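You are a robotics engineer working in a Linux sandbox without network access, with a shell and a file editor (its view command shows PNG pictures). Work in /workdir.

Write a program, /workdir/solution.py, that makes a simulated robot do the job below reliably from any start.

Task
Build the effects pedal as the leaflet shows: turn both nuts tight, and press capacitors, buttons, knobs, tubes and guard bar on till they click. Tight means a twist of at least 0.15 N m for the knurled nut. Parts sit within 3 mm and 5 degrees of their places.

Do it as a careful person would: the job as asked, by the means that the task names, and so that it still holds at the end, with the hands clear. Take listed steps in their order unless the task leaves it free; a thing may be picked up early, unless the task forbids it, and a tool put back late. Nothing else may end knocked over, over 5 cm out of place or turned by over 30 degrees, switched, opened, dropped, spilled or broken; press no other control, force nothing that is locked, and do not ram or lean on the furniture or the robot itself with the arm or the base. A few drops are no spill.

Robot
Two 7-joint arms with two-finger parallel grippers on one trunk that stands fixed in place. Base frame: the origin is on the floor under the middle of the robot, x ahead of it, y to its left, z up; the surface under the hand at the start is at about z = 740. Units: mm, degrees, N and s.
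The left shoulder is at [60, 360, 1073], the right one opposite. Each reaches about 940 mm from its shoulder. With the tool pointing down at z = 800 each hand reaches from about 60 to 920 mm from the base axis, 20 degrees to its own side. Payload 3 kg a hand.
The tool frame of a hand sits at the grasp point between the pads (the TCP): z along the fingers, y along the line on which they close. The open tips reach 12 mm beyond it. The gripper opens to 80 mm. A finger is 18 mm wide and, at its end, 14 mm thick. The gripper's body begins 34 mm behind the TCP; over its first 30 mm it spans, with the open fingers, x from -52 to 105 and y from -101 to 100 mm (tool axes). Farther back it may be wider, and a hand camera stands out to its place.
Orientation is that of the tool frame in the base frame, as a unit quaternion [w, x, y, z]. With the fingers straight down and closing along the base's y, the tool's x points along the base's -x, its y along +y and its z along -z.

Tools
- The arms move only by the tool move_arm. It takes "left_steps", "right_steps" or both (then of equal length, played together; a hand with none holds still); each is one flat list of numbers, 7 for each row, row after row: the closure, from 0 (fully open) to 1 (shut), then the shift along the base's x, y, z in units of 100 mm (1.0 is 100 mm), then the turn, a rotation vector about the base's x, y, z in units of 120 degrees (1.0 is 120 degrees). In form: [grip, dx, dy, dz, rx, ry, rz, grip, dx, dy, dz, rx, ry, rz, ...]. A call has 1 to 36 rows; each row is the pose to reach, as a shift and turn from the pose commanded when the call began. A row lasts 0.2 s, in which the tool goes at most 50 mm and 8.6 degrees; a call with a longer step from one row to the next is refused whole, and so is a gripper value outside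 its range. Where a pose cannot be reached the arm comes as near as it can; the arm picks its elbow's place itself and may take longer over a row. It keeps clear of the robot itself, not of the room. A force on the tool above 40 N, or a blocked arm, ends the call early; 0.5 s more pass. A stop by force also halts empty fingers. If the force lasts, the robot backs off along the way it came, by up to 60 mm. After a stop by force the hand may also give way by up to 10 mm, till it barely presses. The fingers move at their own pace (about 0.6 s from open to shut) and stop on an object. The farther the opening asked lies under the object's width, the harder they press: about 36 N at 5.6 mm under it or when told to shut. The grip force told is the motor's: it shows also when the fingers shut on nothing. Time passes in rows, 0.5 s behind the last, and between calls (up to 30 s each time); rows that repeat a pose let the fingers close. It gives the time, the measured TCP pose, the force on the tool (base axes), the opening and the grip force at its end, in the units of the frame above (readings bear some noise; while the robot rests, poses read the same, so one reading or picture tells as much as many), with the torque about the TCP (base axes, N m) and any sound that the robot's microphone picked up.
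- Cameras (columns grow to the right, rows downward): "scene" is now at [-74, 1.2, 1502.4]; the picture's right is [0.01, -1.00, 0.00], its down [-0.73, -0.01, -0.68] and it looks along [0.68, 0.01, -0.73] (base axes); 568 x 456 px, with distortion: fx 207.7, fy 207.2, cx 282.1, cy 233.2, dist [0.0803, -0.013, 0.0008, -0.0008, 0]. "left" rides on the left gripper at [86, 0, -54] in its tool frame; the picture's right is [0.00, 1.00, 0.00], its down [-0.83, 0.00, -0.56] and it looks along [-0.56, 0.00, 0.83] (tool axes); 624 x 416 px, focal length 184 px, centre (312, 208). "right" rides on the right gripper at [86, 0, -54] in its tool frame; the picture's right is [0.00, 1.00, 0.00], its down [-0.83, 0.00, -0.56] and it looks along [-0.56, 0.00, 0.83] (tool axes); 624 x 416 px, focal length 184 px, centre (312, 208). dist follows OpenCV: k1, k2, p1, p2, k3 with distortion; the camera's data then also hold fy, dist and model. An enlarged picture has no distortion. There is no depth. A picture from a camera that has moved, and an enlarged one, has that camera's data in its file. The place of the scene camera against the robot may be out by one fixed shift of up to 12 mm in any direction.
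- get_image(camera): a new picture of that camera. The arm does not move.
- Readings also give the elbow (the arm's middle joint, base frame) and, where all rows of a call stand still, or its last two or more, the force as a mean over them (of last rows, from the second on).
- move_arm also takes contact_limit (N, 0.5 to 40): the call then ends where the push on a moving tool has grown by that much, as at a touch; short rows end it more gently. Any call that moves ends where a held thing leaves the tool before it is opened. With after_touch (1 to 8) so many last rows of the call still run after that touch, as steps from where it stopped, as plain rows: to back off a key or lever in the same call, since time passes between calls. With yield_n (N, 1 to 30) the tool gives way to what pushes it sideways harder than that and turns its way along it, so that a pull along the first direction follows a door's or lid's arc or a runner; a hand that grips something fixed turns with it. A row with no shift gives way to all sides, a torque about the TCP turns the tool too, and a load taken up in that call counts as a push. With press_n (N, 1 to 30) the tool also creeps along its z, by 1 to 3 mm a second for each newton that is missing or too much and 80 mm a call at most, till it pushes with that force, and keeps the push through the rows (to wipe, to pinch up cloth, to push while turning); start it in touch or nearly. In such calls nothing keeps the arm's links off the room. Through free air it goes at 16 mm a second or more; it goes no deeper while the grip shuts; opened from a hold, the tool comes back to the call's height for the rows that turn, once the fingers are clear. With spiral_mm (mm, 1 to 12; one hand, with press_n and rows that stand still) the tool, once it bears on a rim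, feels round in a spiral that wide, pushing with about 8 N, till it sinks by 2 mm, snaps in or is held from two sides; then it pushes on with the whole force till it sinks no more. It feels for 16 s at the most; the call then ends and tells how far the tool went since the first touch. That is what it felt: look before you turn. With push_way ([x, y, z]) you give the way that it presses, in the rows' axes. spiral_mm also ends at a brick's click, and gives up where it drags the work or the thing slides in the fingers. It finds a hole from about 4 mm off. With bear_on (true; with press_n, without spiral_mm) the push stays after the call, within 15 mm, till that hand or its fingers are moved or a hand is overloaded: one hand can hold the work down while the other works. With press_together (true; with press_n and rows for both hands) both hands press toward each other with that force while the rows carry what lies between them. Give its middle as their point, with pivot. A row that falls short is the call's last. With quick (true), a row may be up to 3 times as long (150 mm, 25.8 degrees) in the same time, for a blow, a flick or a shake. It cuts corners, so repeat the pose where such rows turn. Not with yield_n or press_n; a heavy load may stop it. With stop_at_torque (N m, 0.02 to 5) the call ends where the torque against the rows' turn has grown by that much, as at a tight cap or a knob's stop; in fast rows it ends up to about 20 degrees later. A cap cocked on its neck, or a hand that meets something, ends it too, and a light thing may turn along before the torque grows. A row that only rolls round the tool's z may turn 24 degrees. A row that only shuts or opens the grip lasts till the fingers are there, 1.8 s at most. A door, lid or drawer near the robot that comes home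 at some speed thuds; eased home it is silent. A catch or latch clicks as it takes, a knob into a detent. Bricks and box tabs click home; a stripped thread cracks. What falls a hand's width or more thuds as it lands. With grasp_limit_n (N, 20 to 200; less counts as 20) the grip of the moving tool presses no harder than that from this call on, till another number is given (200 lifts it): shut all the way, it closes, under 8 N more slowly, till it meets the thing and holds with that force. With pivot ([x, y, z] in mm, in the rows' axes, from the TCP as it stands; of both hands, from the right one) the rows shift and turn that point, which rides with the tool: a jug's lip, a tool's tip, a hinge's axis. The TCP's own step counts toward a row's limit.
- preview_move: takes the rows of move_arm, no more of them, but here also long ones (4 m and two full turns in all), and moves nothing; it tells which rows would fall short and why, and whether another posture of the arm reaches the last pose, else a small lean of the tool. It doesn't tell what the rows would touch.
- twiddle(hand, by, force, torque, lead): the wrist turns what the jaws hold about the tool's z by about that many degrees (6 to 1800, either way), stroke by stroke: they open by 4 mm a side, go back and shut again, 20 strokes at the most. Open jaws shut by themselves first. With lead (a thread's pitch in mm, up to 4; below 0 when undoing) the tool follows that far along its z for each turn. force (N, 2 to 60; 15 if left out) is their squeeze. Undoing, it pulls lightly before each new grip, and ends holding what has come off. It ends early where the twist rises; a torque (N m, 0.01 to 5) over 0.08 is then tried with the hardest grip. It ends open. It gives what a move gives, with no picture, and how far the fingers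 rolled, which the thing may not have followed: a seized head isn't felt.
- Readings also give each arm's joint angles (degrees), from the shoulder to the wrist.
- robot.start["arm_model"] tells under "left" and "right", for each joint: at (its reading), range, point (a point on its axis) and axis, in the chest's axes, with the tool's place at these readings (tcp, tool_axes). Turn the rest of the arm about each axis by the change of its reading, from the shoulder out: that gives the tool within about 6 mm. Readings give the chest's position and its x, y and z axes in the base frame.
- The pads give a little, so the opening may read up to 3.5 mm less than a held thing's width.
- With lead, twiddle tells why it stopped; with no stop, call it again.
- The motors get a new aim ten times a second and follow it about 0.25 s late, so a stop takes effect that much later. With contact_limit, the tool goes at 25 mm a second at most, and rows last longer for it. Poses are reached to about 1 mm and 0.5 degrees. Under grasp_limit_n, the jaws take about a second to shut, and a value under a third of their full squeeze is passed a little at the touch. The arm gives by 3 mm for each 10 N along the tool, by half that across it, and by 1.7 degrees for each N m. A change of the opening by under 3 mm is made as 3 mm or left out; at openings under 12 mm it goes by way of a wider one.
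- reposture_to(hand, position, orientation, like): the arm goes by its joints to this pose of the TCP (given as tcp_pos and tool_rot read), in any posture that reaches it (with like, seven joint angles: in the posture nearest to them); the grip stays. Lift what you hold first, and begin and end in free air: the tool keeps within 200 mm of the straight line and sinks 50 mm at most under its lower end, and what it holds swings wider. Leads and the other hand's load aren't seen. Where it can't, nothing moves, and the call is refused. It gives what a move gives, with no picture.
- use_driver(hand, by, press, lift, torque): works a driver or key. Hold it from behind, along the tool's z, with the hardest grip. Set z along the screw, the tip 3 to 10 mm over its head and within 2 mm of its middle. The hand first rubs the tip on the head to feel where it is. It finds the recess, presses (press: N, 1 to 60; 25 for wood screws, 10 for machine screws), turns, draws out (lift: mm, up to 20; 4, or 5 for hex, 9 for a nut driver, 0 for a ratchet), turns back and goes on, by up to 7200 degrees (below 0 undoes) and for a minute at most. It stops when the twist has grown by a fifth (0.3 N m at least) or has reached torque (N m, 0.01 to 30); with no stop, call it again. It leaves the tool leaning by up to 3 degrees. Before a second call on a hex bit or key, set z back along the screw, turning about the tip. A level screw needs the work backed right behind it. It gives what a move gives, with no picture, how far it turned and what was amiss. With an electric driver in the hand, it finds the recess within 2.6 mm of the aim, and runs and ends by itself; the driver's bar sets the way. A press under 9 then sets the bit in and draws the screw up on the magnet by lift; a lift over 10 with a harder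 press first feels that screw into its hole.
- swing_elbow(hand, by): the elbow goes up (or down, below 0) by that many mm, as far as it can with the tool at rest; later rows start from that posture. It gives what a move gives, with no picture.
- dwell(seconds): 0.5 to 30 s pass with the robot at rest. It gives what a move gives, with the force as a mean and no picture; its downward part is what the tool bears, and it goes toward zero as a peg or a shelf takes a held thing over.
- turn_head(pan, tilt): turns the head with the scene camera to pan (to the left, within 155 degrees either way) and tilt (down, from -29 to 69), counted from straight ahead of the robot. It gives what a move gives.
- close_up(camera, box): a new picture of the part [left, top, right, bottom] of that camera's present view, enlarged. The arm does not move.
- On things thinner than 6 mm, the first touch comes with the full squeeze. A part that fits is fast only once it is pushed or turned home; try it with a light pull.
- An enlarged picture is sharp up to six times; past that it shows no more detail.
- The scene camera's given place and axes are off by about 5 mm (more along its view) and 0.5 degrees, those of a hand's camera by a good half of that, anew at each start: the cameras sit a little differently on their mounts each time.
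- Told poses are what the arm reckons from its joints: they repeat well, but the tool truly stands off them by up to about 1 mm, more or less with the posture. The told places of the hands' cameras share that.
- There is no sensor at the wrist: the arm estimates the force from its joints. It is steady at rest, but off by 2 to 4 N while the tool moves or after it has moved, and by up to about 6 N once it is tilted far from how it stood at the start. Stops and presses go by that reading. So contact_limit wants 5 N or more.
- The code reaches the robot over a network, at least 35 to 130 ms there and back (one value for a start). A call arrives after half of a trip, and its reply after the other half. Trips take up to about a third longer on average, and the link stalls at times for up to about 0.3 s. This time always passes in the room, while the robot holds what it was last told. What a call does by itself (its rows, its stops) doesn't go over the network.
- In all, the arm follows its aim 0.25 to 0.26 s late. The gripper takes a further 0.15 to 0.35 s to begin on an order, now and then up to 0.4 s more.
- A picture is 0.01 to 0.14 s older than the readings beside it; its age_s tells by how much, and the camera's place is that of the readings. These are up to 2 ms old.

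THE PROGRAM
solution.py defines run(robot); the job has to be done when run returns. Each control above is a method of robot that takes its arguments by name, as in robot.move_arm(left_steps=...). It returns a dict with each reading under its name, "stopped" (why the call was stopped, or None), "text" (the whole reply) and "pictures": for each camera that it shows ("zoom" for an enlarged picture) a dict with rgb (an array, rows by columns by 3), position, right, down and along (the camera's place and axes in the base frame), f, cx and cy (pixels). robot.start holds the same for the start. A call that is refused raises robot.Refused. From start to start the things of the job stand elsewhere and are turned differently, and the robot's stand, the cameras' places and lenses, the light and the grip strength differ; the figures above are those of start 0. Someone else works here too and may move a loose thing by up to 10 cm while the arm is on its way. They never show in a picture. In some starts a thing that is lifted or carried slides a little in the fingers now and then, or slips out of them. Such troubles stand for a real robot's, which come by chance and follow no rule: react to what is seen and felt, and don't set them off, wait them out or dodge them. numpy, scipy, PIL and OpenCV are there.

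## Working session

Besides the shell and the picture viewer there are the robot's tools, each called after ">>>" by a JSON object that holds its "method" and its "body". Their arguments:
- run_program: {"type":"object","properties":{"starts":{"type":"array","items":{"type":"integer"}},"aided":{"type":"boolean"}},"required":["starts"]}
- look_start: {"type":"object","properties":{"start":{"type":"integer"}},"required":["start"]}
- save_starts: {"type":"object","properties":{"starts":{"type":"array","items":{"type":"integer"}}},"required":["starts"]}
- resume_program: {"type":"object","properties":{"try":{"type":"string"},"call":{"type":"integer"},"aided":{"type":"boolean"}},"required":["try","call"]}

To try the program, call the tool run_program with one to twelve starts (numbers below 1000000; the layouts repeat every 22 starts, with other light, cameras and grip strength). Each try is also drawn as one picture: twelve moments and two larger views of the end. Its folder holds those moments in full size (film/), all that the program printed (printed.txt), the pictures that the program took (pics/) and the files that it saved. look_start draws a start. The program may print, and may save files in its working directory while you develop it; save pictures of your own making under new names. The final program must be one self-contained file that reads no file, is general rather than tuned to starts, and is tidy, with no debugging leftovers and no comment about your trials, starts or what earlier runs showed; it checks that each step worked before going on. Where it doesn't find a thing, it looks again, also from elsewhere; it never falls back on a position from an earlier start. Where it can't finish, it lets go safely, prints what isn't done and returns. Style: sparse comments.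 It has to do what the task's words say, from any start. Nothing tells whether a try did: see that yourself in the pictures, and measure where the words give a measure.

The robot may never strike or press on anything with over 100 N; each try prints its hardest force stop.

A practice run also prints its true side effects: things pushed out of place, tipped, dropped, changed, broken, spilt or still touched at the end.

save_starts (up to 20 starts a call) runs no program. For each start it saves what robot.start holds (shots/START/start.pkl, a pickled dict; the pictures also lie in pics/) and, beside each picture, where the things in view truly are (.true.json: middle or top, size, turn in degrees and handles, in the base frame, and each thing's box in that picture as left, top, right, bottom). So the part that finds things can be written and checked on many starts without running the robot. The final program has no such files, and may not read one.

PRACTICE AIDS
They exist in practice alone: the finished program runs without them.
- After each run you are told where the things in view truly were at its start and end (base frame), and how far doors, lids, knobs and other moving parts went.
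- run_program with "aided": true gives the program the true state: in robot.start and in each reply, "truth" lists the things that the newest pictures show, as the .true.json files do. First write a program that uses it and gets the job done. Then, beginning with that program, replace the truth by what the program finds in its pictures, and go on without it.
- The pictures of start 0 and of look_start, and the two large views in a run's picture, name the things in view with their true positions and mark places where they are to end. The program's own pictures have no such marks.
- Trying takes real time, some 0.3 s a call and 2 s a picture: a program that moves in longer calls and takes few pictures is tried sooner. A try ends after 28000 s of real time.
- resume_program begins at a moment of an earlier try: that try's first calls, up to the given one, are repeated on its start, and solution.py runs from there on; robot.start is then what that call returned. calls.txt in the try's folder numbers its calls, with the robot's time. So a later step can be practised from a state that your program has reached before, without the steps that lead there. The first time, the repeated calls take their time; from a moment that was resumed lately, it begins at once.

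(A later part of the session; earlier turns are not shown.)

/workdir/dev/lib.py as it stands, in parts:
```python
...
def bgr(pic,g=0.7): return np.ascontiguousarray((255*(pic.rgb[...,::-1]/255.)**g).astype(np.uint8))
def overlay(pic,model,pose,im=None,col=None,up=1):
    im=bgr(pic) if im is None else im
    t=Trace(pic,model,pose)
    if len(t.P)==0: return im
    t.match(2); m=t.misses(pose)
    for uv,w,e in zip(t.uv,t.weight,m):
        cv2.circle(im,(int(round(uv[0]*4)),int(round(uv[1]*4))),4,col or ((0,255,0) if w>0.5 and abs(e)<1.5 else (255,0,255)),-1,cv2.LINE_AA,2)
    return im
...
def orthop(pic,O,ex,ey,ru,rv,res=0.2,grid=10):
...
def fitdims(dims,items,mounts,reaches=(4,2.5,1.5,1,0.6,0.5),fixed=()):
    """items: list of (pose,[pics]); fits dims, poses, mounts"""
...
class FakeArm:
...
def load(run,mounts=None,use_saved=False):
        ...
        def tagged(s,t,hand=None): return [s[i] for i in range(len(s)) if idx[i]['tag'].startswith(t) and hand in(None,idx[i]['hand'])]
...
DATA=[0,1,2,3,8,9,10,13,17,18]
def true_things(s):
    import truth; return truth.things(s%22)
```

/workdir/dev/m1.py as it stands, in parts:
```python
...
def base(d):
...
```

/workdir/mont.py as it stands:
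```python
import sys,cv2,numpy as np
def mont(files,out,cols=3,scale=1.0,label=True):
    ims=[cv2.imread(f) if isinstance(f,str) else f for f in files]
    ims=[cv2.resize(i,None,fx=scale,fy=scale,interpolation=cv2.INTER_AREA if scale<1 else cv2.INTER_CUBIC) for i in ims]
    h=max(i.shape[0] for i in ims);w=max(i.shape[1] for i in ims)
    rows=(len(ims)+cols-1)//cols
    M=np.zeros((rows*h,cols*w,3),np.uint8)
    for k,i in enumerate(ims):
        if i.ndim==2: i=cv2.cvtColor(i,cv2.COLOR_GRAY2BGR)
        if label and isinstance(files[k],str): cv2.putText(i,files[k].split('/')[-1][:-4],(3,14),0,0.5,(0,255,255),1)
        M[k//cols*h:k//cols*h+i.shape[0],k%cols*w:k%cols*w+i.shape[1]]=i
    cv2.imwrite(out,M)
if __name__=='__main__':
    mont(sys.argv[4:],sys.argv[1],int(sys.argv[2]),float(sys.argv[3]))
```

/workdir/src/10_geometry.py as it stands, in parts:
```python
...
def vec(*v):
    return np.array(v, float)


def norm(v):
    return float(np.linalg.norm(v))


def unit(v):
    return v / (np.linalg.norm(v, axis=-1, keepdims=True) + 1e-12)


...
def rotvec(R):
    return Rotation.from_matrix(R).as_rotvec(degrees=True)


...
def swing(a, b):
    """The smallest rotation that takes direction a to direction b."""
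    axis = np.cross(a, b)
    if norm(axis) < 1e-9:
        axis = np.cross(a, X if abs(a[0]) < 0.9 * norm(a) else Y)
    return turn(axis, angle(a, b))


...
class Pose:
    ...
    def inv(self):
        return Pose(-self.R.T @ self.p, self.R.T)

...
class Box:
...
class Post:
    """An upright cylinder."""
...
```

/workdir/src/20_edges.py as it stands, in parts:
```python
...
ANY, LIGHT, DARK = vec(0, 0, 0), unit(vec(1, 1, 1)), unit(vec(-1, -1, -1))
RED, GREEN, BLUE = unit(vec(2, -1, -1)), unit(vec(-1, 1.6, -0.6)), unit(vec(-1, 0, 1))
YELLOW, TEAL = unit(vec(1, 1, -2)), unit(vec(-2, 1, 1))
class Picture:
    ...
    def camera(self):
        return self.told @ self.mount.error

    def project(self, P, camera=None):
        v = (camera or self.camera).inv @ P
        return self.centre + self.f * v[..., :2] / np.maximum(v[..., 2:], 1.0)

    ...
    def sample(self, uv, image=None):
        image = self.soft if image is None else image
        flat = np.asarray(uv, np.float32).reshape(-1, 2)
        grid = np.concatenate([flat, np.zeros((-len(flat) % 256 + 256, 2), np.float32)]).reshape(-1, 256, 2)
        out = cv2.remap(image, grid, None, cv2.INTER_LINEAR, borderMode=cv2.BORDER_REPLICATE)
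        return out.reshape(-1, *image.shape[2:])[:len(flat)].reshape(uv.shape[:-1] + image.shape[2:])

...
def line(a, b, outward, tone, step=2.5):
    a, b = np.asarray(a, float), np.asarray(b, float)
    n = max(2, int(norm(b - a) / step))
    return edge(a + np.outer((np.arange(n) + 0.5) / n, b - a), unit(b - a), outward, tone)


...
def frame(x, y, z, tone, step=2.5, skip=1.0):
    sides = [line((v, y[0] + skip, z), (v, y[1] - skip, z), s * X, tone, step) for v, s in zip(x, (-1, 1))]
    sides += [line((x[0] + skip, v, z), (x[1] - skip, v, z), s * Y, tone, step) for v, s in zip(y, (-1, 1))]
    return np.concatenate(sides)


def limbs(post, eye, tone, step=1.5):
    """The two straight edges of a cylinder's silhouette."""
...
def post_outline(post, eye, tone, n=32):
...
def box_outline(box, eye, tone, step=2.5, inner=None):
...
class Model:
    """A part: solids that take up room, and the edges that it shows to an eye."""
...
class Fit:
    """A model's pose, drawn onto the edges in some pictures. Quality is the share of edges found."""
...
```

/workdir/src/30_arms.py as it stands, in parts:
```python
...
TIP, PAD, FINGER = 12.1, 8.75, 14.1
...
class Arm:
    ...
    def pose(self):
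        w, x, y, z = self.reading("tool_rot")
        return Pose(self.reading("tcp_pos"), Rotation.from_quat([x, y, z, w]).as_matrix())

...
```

View /tmp/m.png

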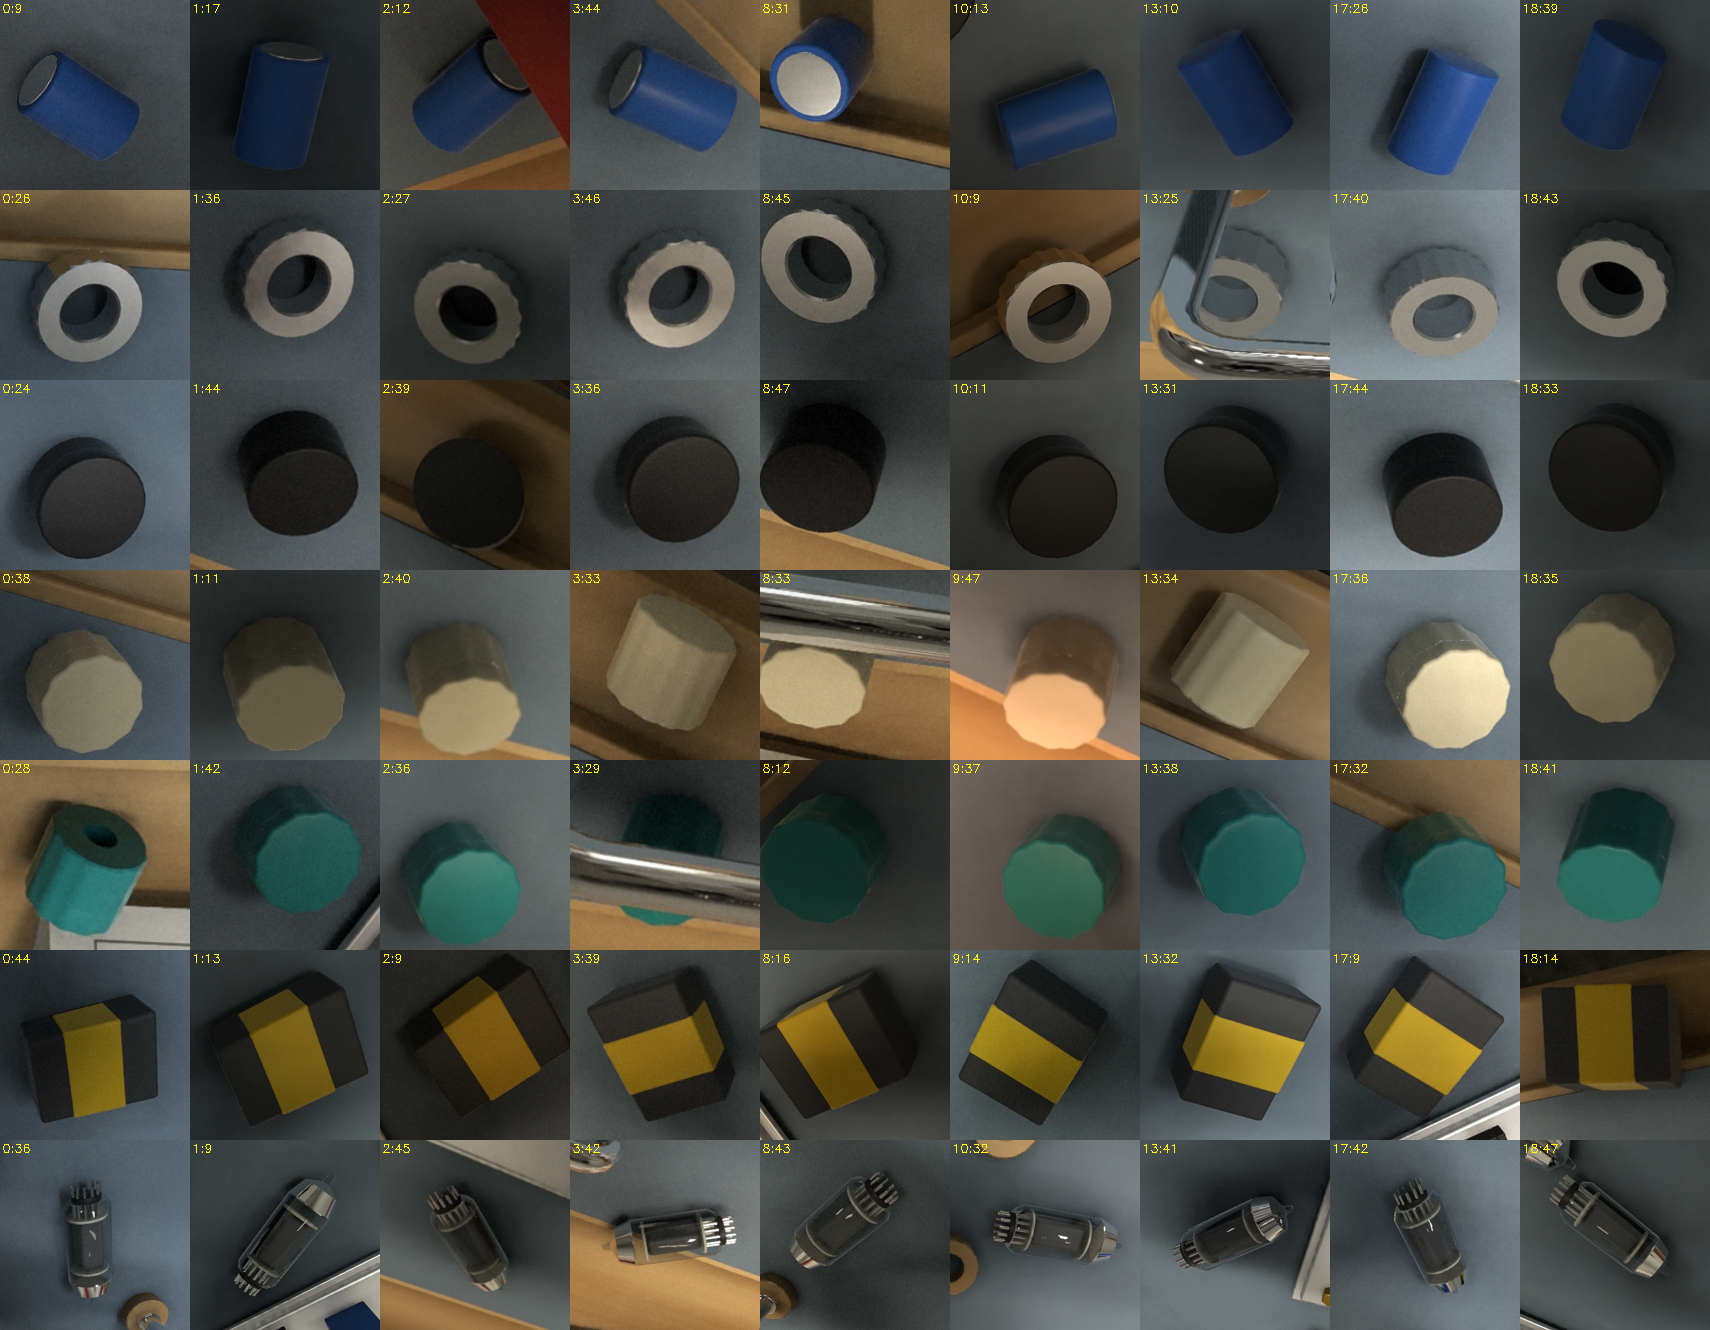

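```bash
cd /workdir/dev; cat > v3.py <<'E'
from lib import *
ims=[]
for s,i in ((1,9),(10,32),(3,42),(18,47),(8,43),(13,41)):
    L=load(f'/workdir/runs/007_start{s}'); p=L[i]; x,y=map(float,p.tag.split()[-2:])
    t=min(true_things(s),key=lambda t:np.hypot(t['centre'][0]-x,t['centre'][1]-y)); c=np.array(t['centre'])
    best=None
    # direction by darkness moments
    g=np.stack(np.meshgrid(np.arange(-32,33.),np.arange(-32,33.)),-1); P=c+np.concatenate([g,0*g[...,:1]],-1)
    gr=cv2.GaussianBlur(p.rgb.mean(2),(0,0),1); G=np.hypot(cv2.Sobel(gr,-1,1,0),cv2.Sobel(gr,-1,0,1)); w=np.minimum(p.sample(p.project(P),G),20)**2*(np.linalg.norm(g,axis=-1)<31)
    m=(w[...,None]*g).sum((0,1))/w.sum(); d=g-m; C=np.einsum('ij,ijk,ijl->kl',w,d,d); a=np.linalg.eigh(C)[1][:,1]; a=vec(*a,0); c=c+vec(*m,0)
    n=unit(np.cross(a,p.camera.p-c))
    ims.append(orthop(p,c,a,n,(-40,40),(-16,16),0.1,5))
mont(ims,'/tmp/m.png',2)
E
python3 v3.py
```

```text
(no output)
```

View /tmp/m.png

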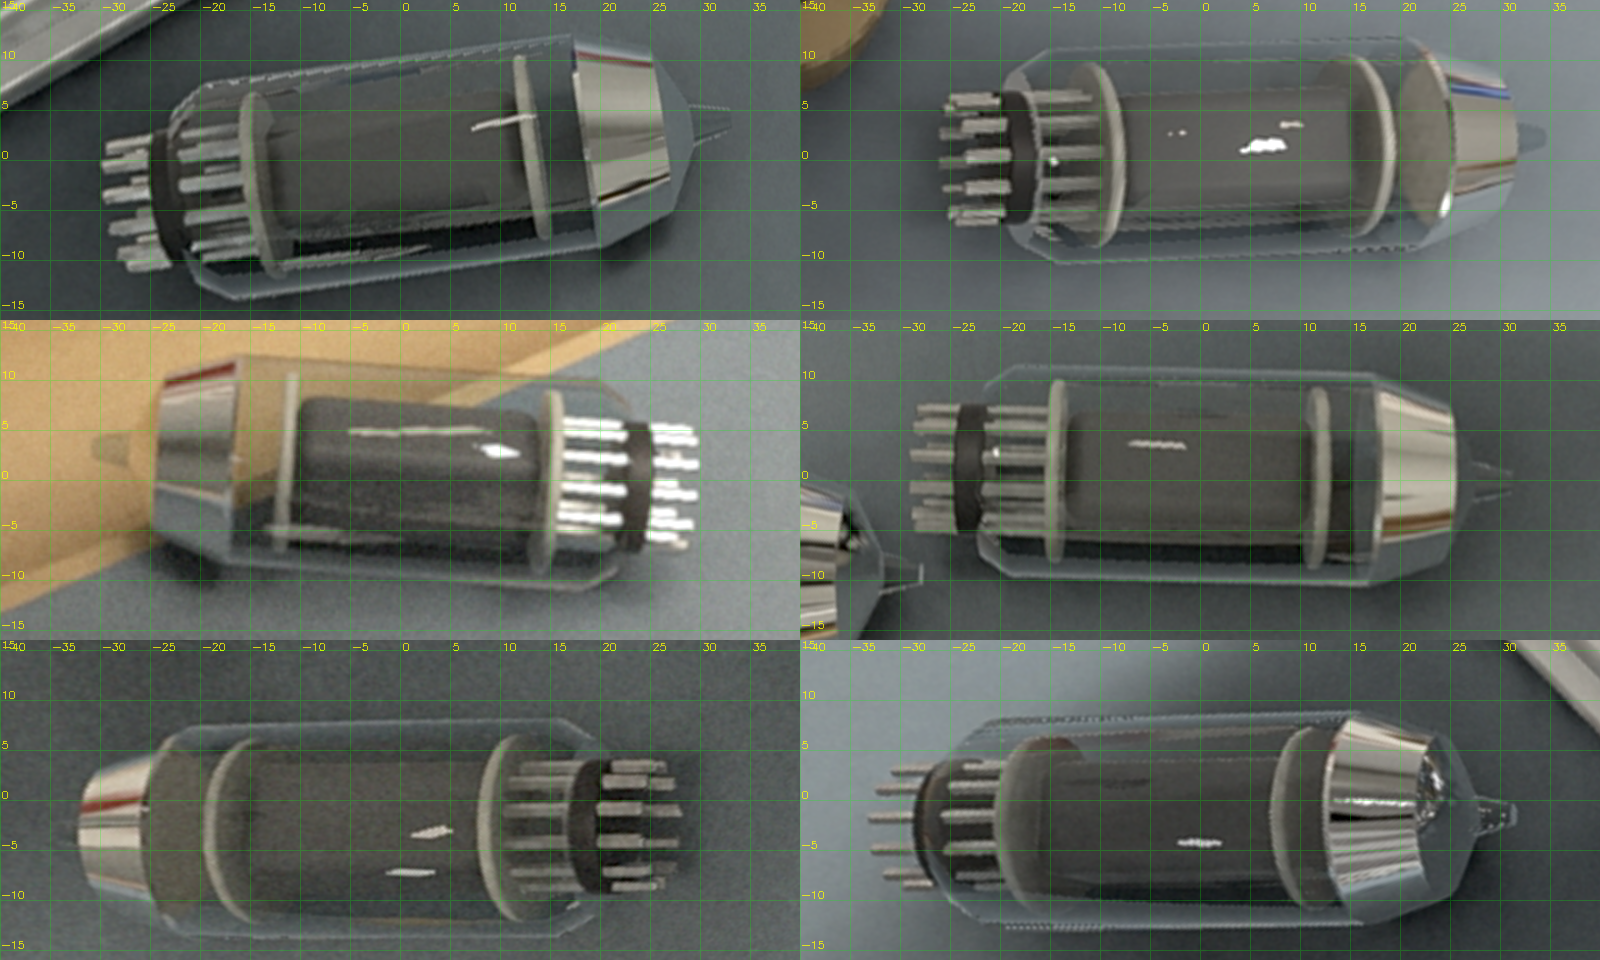

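```bash
cd /workdir/dev; cat > v4.py <<'E'
from lib import *
ims=[]
for s,h in ((0,'left'),(9,'right'),(13,'left'),(18,'right')):
    L=load(f'/workdir/runs/007_start{s}'); ims.append(bgr(L.tagged('pads',h)[0],.8))
for s,h in ((0,'right'),(9,'right')):
    L=load(f'/workdir/runs/007_start{s}'); ims.append(bgr(L.tagged('wide',h)[0],1))
mont(ims,'/tmp/m.png',3)
E
python3 v4.py
```

```text
(no output)
```

View /tmp/m.png

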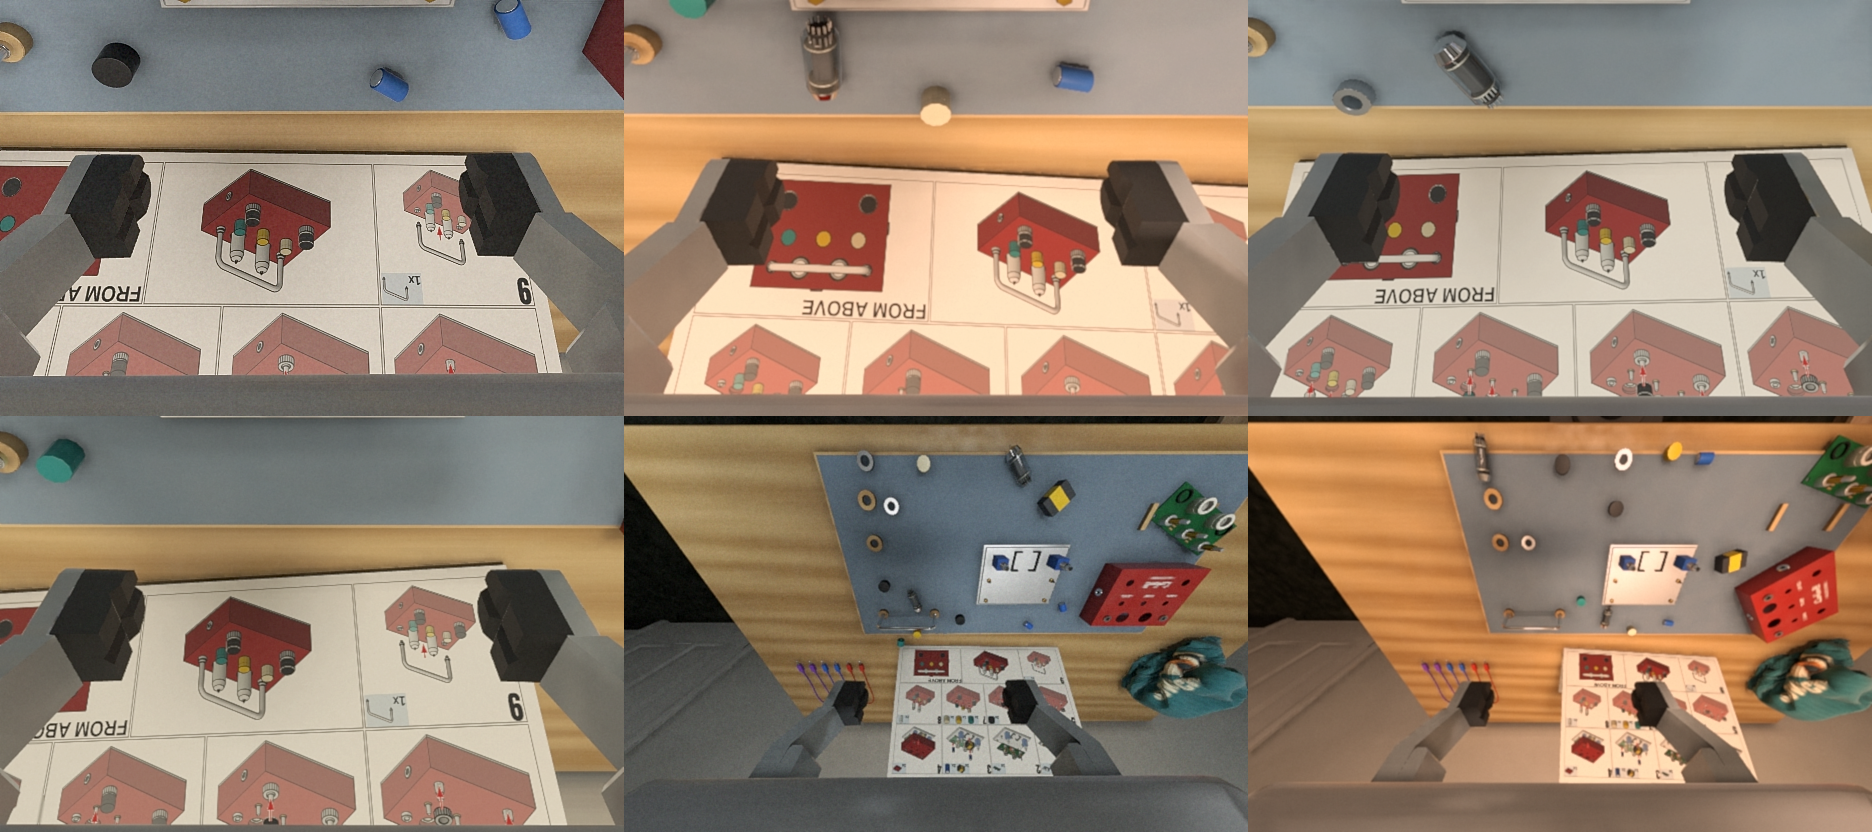

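```bash
cd /workdir; cat > src/25_parts.py <<'E'


# ---------------------------------------------------------------- the parts
# Pedal frame: x from the switches toward the tubes, z up from the underside of the base.

SIDES = (-1, 1)
SWITCHES = [(-36, 52 * s) for s in SIDES]


def base_model():
    slabs = [Box((-62, 62), (-80, 80), (0, 5)), Box((-59, 59), (-77, 77), (0, 12))]
    bodies = [Box((x - 9.8, x + 9.8), (y - 9.7, y + 9.7), (12, 45)) for x, y in SWITCHES]
    stems = [Post(r, z, at) for at in SWITCHES for r, z in ((6, (45, 59)), (4, (59, 68)))]
    bracket = [Box((-52.5, -15.5), (20.7 * s, 23.5 * s), (12, 18.5)) for s in SIDES]
    bracket += [Box((-34 + 15.7 * t, -34 + 18.5 * t), (10.1 * s, 23.5 * s), (12, 18.5)) for s in SIDES for t in SIDES]
    standoffs = [Post(4, (12, 17), (x, 62.5 * s)) for x in (4, 48) for s in SIDES]
    pins = [Post(2, (17, 26), (4, 62.5 * s)) for s in SIDES]

    def edges(eye):
        return ([frame((-62, 62), (-80, 80), 4.8, LIGHT, 4)] + [box_outline(b, eye, BLUE) for b in bodies]
                + [box_outline(b, eye, DARK) for b in bracket] + [limbs(p, eye, ANY) for p in stems]
                + [post_outline(p, eye, YELLOW, 12) for p in standoffs])

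    return Model(slabs + bodies + stems + bracket + standoffs + pins, edges)


def pad_model(width):
    edges = []
    for s in SIDES:
        inner, outer = s * (width / 2 - 0.2), s * (width / 2 + 9.32)
        edges += [line((PAD, outer, -5), (PAD, outer, 6), s * Y, DARK, 0.7),
                  line((7.1, inner + s, 10.05), (7.1, outer - s, 10.05), Z, DARK, 0.7),
                  line((-PAD, inner + s, -6.4), (-PAD, outer - 2 * s, -6.4), -X, DARK, 0.7),
                  line((-7, outer, -6.4), (7, outer, -6.4), s * Y, DARK, 1.4)]
    return Model([], lambda eye: edges)
E
mv src/25_parts.py src/35_parts.py
cd dev; cat > k1.py <<'E'
from lib import *
BASE=base_model(); ims=[]
for s in DATA:
    L=load(f'/workdir/runs/007_start{s}'); B=np.array([t['centre'] for t in true_things(s) if 'base' in t['name']][0])-[0,0,34]
    for h in('left','right'):
        p=L.tagged('pads',h)[0]; bl=p.blinds; p.blinds=()
        m=pad_model(p.width_mm)
        f=Fit(m,p.tool,[p],(4,4,4,.3,.3,.3),(6,5,4,3,2,1,.6,.5))
        p.mount.error=p.told.inv@p.tool@f.pose.inv@p.told
        if len(ims)<6: ims.append(overlay(p,m,p.tool))
        out=[]
        for q in L.tagged('base',h):
            g=Fit(BASE,Pose(B),[q],(3,3,3,1,1,1),(3,2,1.2,.8,.6)); out.append(str(np.r_[g.pose.p-B,rotvec(g.pose.R)].round(1))+' %.2f'%g.quality)
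        print(s,h[0],'%.2f'%f.quality,(p.tool.inv@f.pose).p.round(1),*out)
mont(ims,'/tmp/m.png',3)
E
python3 k1.py
```

```text
0 l 0.78 [-3.2 -1.8  2.6] [ 0.5  0.3 -0.5 -0.  -0.1 -0.2] 0.91 [-0.2 -1.2 -1.2 -0.6 -0.2 -0.2] 0.96 [ 0.4  1.4 -1.   0.3 -0.2 -0.2] 0.97
0 r 0.69 [-5.  -0.4  3.1] [ 0.9  0.   0.3 -0.  -0.2 -0.1] 0.92 [ 1.1  0.4  0.1  0.6 -0.4 -0.1] 0.95 [ 0.8 -0.1 -0.6 -0.4 -0.3 -0.1] 0.96
1 l 0.76 [ 0.6 -1.6 -5.7] [ 0.2 -0.2 -0.1 -0.2 -0.1 -0.1] 0.90 [ 0.  -0.2 -0.  -0.5 -0.2 -0.1] 0.94 [ 0.3  0.5 -0.5  0.2 -0.2 -0.2] 0.98
1 r 0.76 [ 1.3  1.1 -1. ] [-0.3  0.2  0.  -0.1  0.1  0.1] 0.90 [-0.5  1.1 -0.4  0.1 -0.2  0.1] 0.94 [-0.5  0.1 -0.4 -0.2 -0.3  0.2] 0.95
2 l 0.77 [ 3.5  1.9 -3.1] [-0.   0.1 -0.1  0.   0.   0. ] 0.88 [-0.8 -0.3 -0.2 -0.3 -0.2  0. ] 0.95 [ 0.4  0.8 -0.4  0.2 -0.2 -0.1] 0.95
2 r 0.76 [-4.8 -1.8  2.6] [ 1.4 -0.   0.8 -0.1 -0.5 -0.2] 0.91 [ 0.6  0.4  0.7  0.6 -0.5 -0.1] 0.93 [ 1.1 -0.6  0.2 -0.3 -0.4 -0.1] 0.94
3 l 0.76 [-2.7  0.8  4.1] [-0.1  0.9  0.1  0.2  0.   0.2] 0.90 [ 0.9  1.1 -0.1 -0.  -0.5  0.2] 0.95 [-0.1  0.4 -0.2  0.3  0.1  0.1] 0.96
3 r 0.76 [ 1.8  1.7 -0.4] [ 2.2 -0.8 -0.1  0.  -0.5 -0.2] 0.89 [ 1.1  1.1 -1.   0.6 -0.4 -0.2] 0.92 [ 1.2 -2.  -0.7 -0.5 -0.5 -0.1] 0.96
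8 l 0.77 [ 1.4 -3.4 -4.1] [ 0.  -0.7 -0.4 -0.  -0.1  0.1] 0.89 [-0.1 -0.5 -0.8 -0.3 -0.3  0.1] 0.94 [ 0.5 -0.4 -0.8  0.2 -0.3 -0. ] 0.96
8 r 0.52 [-3.   3.2  4.3] [ 2.  -1.4 -4.6 -0.5 -0.5 -0.2] 0.14 [ 2.7  1.7 -2.9 -0.2  0.  -0.2] 0.31 [-1.4  2.9 -0.1 -0.2  0.3 -0.1] 0.19
9 l 0.77 [ 1.1 -1.5 -1.3] [-0.  -0.5  0.5 -0.1  0.  -0. ] 0.89 [-0.6 -0.6 -0.1 -0.5 -0.1  0. ] 0.95 [ 0.2 -0.3 -0.2  0.2 -0.2 -0.1] 0.97
9 r 0.77 [-2.7  2.4  1.2] [ 1.   0.  -0.   0.  -0.3  0.1] 0.90 [ 1.2  1.7 -0.1  0.4 -0.3  0.1] 0.96 [-0.4 -0.2 -0.4 -0.4 -0.3  0.2] 0.93
10 l 0.77 [-3.6  2.2  1.3] [ 1.5  0.9  0.   0.3 -0.3  0.2] 0.90 [ 2.3  0.9  0.4 -0.  -0.7  0.2] 0.97 [ 1.7 -0.4 -0.7  0.4 -0.4  0.1] 0.96
10 r 0.74 [ 1.8  3.6 -3.5] [ 0.8  0.3 -0.8  0.1 -0.1 -0.2] 0.88 [ 1.1  0.1 -0.3  0.1 -0.2 -0.2] 0.88 [ 1.  -0.  -0.8  0.1 -0.2 -0.2] 0.91
13 l 0.76 [ 0.6  0.7 -0.6] [ 0.   0.6  0.1 -0.1  0.  -0. ] 0.90 [ 0.2  0.5  0.1 -0.2  0.  -0. ] 0.91 [ 0.3  0.6 -0.4  0.2 -0.1 -0.1] 0.96
13 r 0.76 [ 2.3 -1.1 -1.3] [-0.1  0.6  0.4 -0.   0.2 -0.1] 0.89 [ 0.1  1.2 -0.1  0.1  0.  -0.1] 0.95 [-0.4  0.5  0.  -0.1 -0.2  0. ] 0.98
17 l 0.76 [ 1.6 -2.8  1.9] [-0.1 -0.   0.3 -0.2  0.1 -0.1] 0.89 [ 0.5  0.4 -0.1 -0.2 -0.1  0. ] 0.96 [-0.  -0.6 -0.2  0.1 -0.4 -0.2] 0.95
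17 r 0.77 [-2.   2.5 -2.5] [ 0.   0.5 -0.3  0.  -0.1 -0. ] 0.91 [ 0.6  1.7 -0.5  0.4 -0.3 -0. ] 0.96 [-0.6  0.2 -0.7 -0.3 -0.3  0. ] 0.96
18 l 0.76 [0.3 1.1 2.6] [-0.7 -0.4  0.4 -0.   0.1  0.2] 0.91 [-0.4 -0.5  0.8 -0.  -0.   0.1] 0.92 [-0.9 -1.   0.3  0.3  0.1  0.1] 0.94
18 r 0.76 [ 2.4  0.7 -1.5] [-0.7  0.5  0.6  0.1  0.2 -0. ] 0.89 [-0.   0.  -0.1  0.1 -0.  -0. ] 0.97 [-1.   1.1 -0.3 -0.1 -0.2  0.1] 0.97
```

View /tmp/m.png

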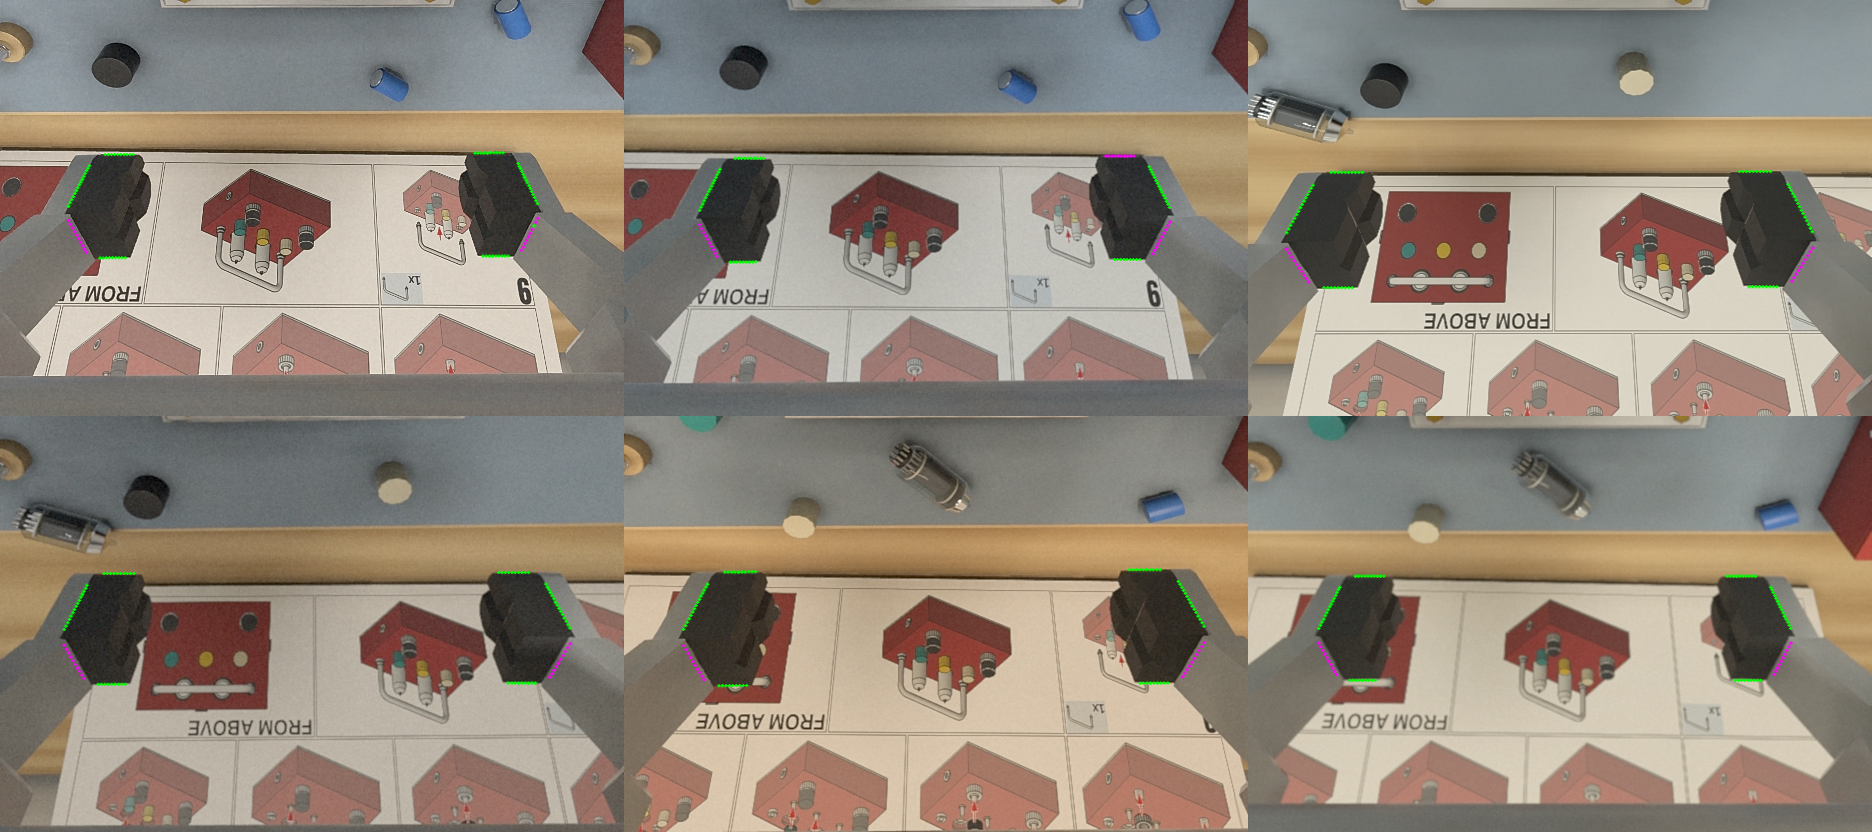

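```bash
cd /workdir; python3 - <<'E'
import re
s=open('src/35_parts.py').read()
s=s.replace(""",
                  line((-7, outer, -6.4), (7, outer, -6.4), s * Y, DARK, 1.4)]""","]")
open('src/35_parts.py','w').write(s)
E
cd dev; cat >> lib.py <<'E'
def true_base(s): return np.array([t['centre'] for t in true_things(s) if 'base' in t['name']][0])-[0,0,34]
def calibrated(s):
    L=load(f'/workdir/runs/007_start{s}'); B=true_base(s); BASE=base_model()
    for h in('left','right'):
        p=L.tagged('pads',h)[0]; p.blinds=(); m=pad_model(p.width_mm)
        f=max((Fit(m,p.tool@Pose((0,y,z)),[p],(4,4,4,.3,.3,.3),(4,3,2,1,.6,.5)) for y in(-3,3) for z in(-4,4)),key=lambda f:f.quality)
        p.mount.error=p.told.inv@p.tool@f.pose.inv@p.told
        q=L.tagged('base',h)[0]; g=Fit(BASE,Pose(B),[q],(3,3,3,1,1,1),(3,2,1.2,.8,.6))
        q.mount.error=q.told.inv@Pose(q.tool.p,swing(g.pose.axis,Z))@Pose(-q.tool.p)@q.camera
    return L
E
cat > k2.py <<'E'
from lib import *
BASE=base_model(); ims=[]; out={}
for s in DATA:
    L=calibrated(s); B=true_base(s); out[s]={h:(m.error.p,m.error.R) for h,m in L.mounts.items()}
    for h in('left','right'):
        o=[]
        for q in L.tagged('base',h):
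            g=Fit(BASE,Pose(B),[q],(3,3,3,1,1,1),(3,2,1.2,.8,.6)); o.append(str(np.r_[g.pose.p-B,rotvec(g.pose.R)].round(1)))
        if s in(0,3,8,10): print(s,h[0],*o)
    if s in(0,3):
        for p in L.tagged('close guard'):
            ims.append(orthop(p,B+vec(85,-230,0),-Y,Z,(-75,75),(-10,75),0.2,10))
        p=L.tagged('wide','right')[0]
        ims.append(orthop(p,B+vec(0,0,-9),-Y,X,(-420,480),(-240,270),1.2,100))
pickle.dump(out,open('/workdir/dev/mounts.pkl','wb'))
mont(ims,'/tmp/m.png',2)
E
python3 k2.py; cat >> lib.py <<'E'
def data(s):
    L=load(f'/workdir/runs/007_start{s}')
    for h,e in pickle.load(open('/workdir/dev/mounts.pkl','rb'))[s].items(): L.mounts[h].error=Pose(*e)
    return L
E
```

```text
0 l [ 0.2  0.4 -0.5 -0.  -0.  -0.2] [-0.3 -0.8 -1.1 -0.4 -0.2 -0.2] [ 0.1  1.2 -0.9  0.2 -0.  -0.2]
0 r [-1.5  2.6 -2.4 -0.  -0.  -0.2] [-0.4  3.8 -3.3  0.4 -0.3 -0.2] [ 1.7 -1.4 -1.9 -0.  -0.3 -0.3]
3 l [-0.   0.3  0.1  0.  -0.   0.2] [ 0.4  0.9 -0.2 -0.1 -0.3  0.2] [ 0.4  0.1 -0.2  0.2 -0.   0.1]
3 r [ 1.  -0.8  0.1  0.  -0.  -0.2] [ 0.8  0.1 -0.8  0.2 -0.2 -0.2] [ 0.3 -1.  -0.3 -0.2 -0.3 -0.1]
8 l [-0.3 -0.6 -0.3 -0.  -0.   0.1] [-0.  -0.3 -0.7 -0.2 -0.3  0.1] [ 0.2 -0.6 -0.7  0.2 -0.2 -0. ]
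8 r [ 1.   1.5 -0.7  0.4  0.1 -0.8] [-0.8 -0.  -0.9  0.1  0.  -0.3] [ 0.   1.4 -2.2 -0.2 -0.3 -0.8]
10 l [ 0.8  0.1  0.2  0.  -0.   0.2] [ 1.5  1.2  0.4  0.1 -0.4  0.2] [ 1.8 -1.5 -0.4  0.1 -0.5  0. ]
10 r [ 0.4 -0.1 -0.9  0.  -0.  -0.2] [ 0.8 -0.3 -0.4  0.  -0.1 -0.2] [ 0.5 -0.4 -0.9  0.  -0.1 -0.2]
```

View /tmp/m.png

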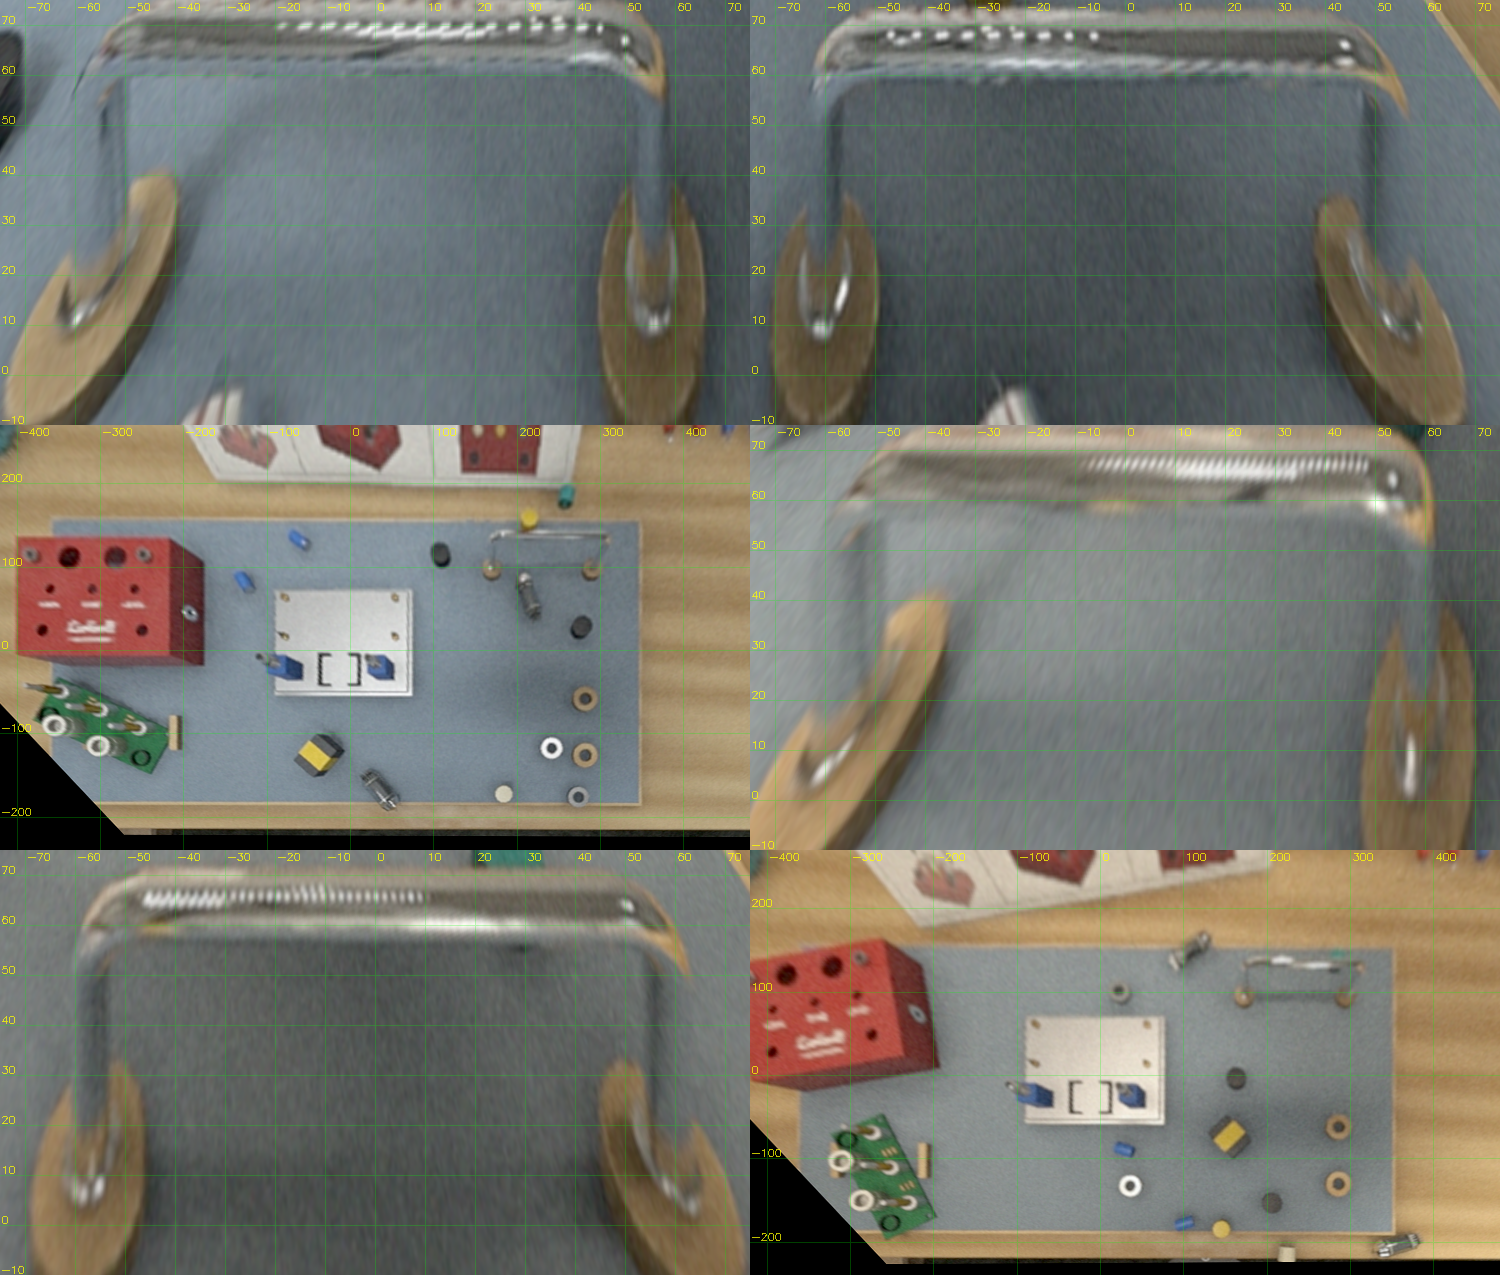

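```bash
cd /workdir/dev; cat > k3.py <<'E'
from lib import *
BASE=base_model(); ims=[]
def pads(w):
    def make(d):
        E=[]
        for s in(-1,1):
            a=s*(w/2-.2); b=s*(w/2+d['pt']); c=s*(w/2+d['mt'])
            E+=[line((PAD,b,-5),(PAD,b,6),s*Y,DARK,.7),line((7.1,a+s,d['tz']),(7.1,a+8*s,d['tz']),Z,DARK,.7),
                line((-PAD,a+s,d['bz']),(-PAD,a+7*s,d['bz']),-X,DARK,.7),line((-7,s*(w/2+d['t1']),-6.4),(6,s*(w/2+d['t2']),-6.4),s*Y,DARK,1)]
        return Model([],lambda eye:E)
    return make
d0=dict(pt=9.32,mt=14.05,tz=10.05,bz=-6.4,t1=8.6,t2=8.6)
for s,h in((1,'left'),(2,'left'),(9,'right'),(13,'left'),(17,'right'),(18,'right'),(3,'left'),(10,'right')):
    L=load(f'/workdir/runs/007_start{s}'); B=true_base(s)
    p=L.tagged('pads',h)[0]; p.blinds=(); m=pad_model(p.width_mm)
    f=Fit(m,p.tool,[p],(4,4,4,.3,.3,.3),(6,5,4,3,2,1,.6,.5)); p.mount.error=p.told.inv@p.tool@f.pose.inv@p.told
    d,ps=fitdims(d0,[(pads(p.width_mm),p.tool,[p],[.001]*6),(lambda d:BASE,Pose(B),L.tagged('base',h),[3,3,3,.05,.05,.5])],[p.mount],reaches=(2,1,.6),fixed=('pt','mt'))
    if len(ims)<2: ims.append(cv2.resize(overlay(p,pads(p.width_mm)(d),p.tool)[130:300,:200],None,fx=3,fy=3))
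mont(ims,'/tmp/m.png',2)
E
python3 k3.py | grep -v reach
```

```text
{'pt': 9.32, 'mt': 14.05, 'tz': 9.46, 'bz': -6.9, 't1': 8.96, 't2': 8.91}
pose [604.96  39.95 749.46] [-0.02 -0.01 -0.09]
mount [ 1.42 -2.11  4.53] [0.15 0.19 0.18]
{'pt': 9.32, 'mt': 14.05, 'tz': 10.0, 'bz': -6.37, 't1': 8.53, 't2': 8.5}
pose [604.28 -59.52 749.08] [ 0.01  0.02 -0.17]
mount [-1.64  1.57  4.18] [0.27 0.09 0.38]
{'pt': 9.32, 'mt': 14.05, 'tz': 10.14, 'bz': -6.03, 't1': 8.03, 't2': 8.21}
pose [455.21  -8.98 748.51] [ 0.02 -0.   -0.31]
mount [-1.84 -1.49 -2.27] [ 0.27 -0.09  0.25]
{'pt': 9.32, 'mt': 14.05, 'tz': 9.81, 'bz': -6.41, 't1': 8.4, 't2': 8.43}
pose [755.2   -9.36 749.14] [-0.01 -0.    0.  ]
mount [-0.93  0.24  0.86] [-0.02  0.09  0.02]
{'pt': 9.32, 'mt': 14.05, 'tz': 10.23, 'bz': -6.27, 't1': 8.31, 't2': 8.42}
pose [704.64  41.32 748.3 ] [ 0.03 -0.01 -0.2 ]
mount [-2.26 -2.81  1.09] [0.22 0.08 0.34]
{'pt': 9.32, 'mt': 14.05, 'tz': 9.52, 'bz': -6.55, 't1': 8.72, 't2': 8.83}
pose [755.3   -8.93 749.1 ] [ 0.01  0.01 -0.16]
mount [0.08 1.56 3.16] [-0.06 -0.07  0.16]
{'pt': 9.32, 'mt': 14.05, 'tz': 9.48, 'bz': -6.73, 't1': 8.61, 't2': 8.55}
pose [605.38  40.41 749.19] [-0.01 -0.02 -0.04]
mount [-0.12  0.22 -4.94] [-0.14 -0.39 -0.08]
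{'pt': 9.32, 'mt': 14.05, 'tz': 9.86, 'bz': -6.5, 't1': 8.55, 't2': 8.6}
pose [755.18  89.98 748.55] [ 0.01  0.   -0.23]
mount [-3.35  0.05  3.57] [ 0.26 -0.18 -0.12]
```

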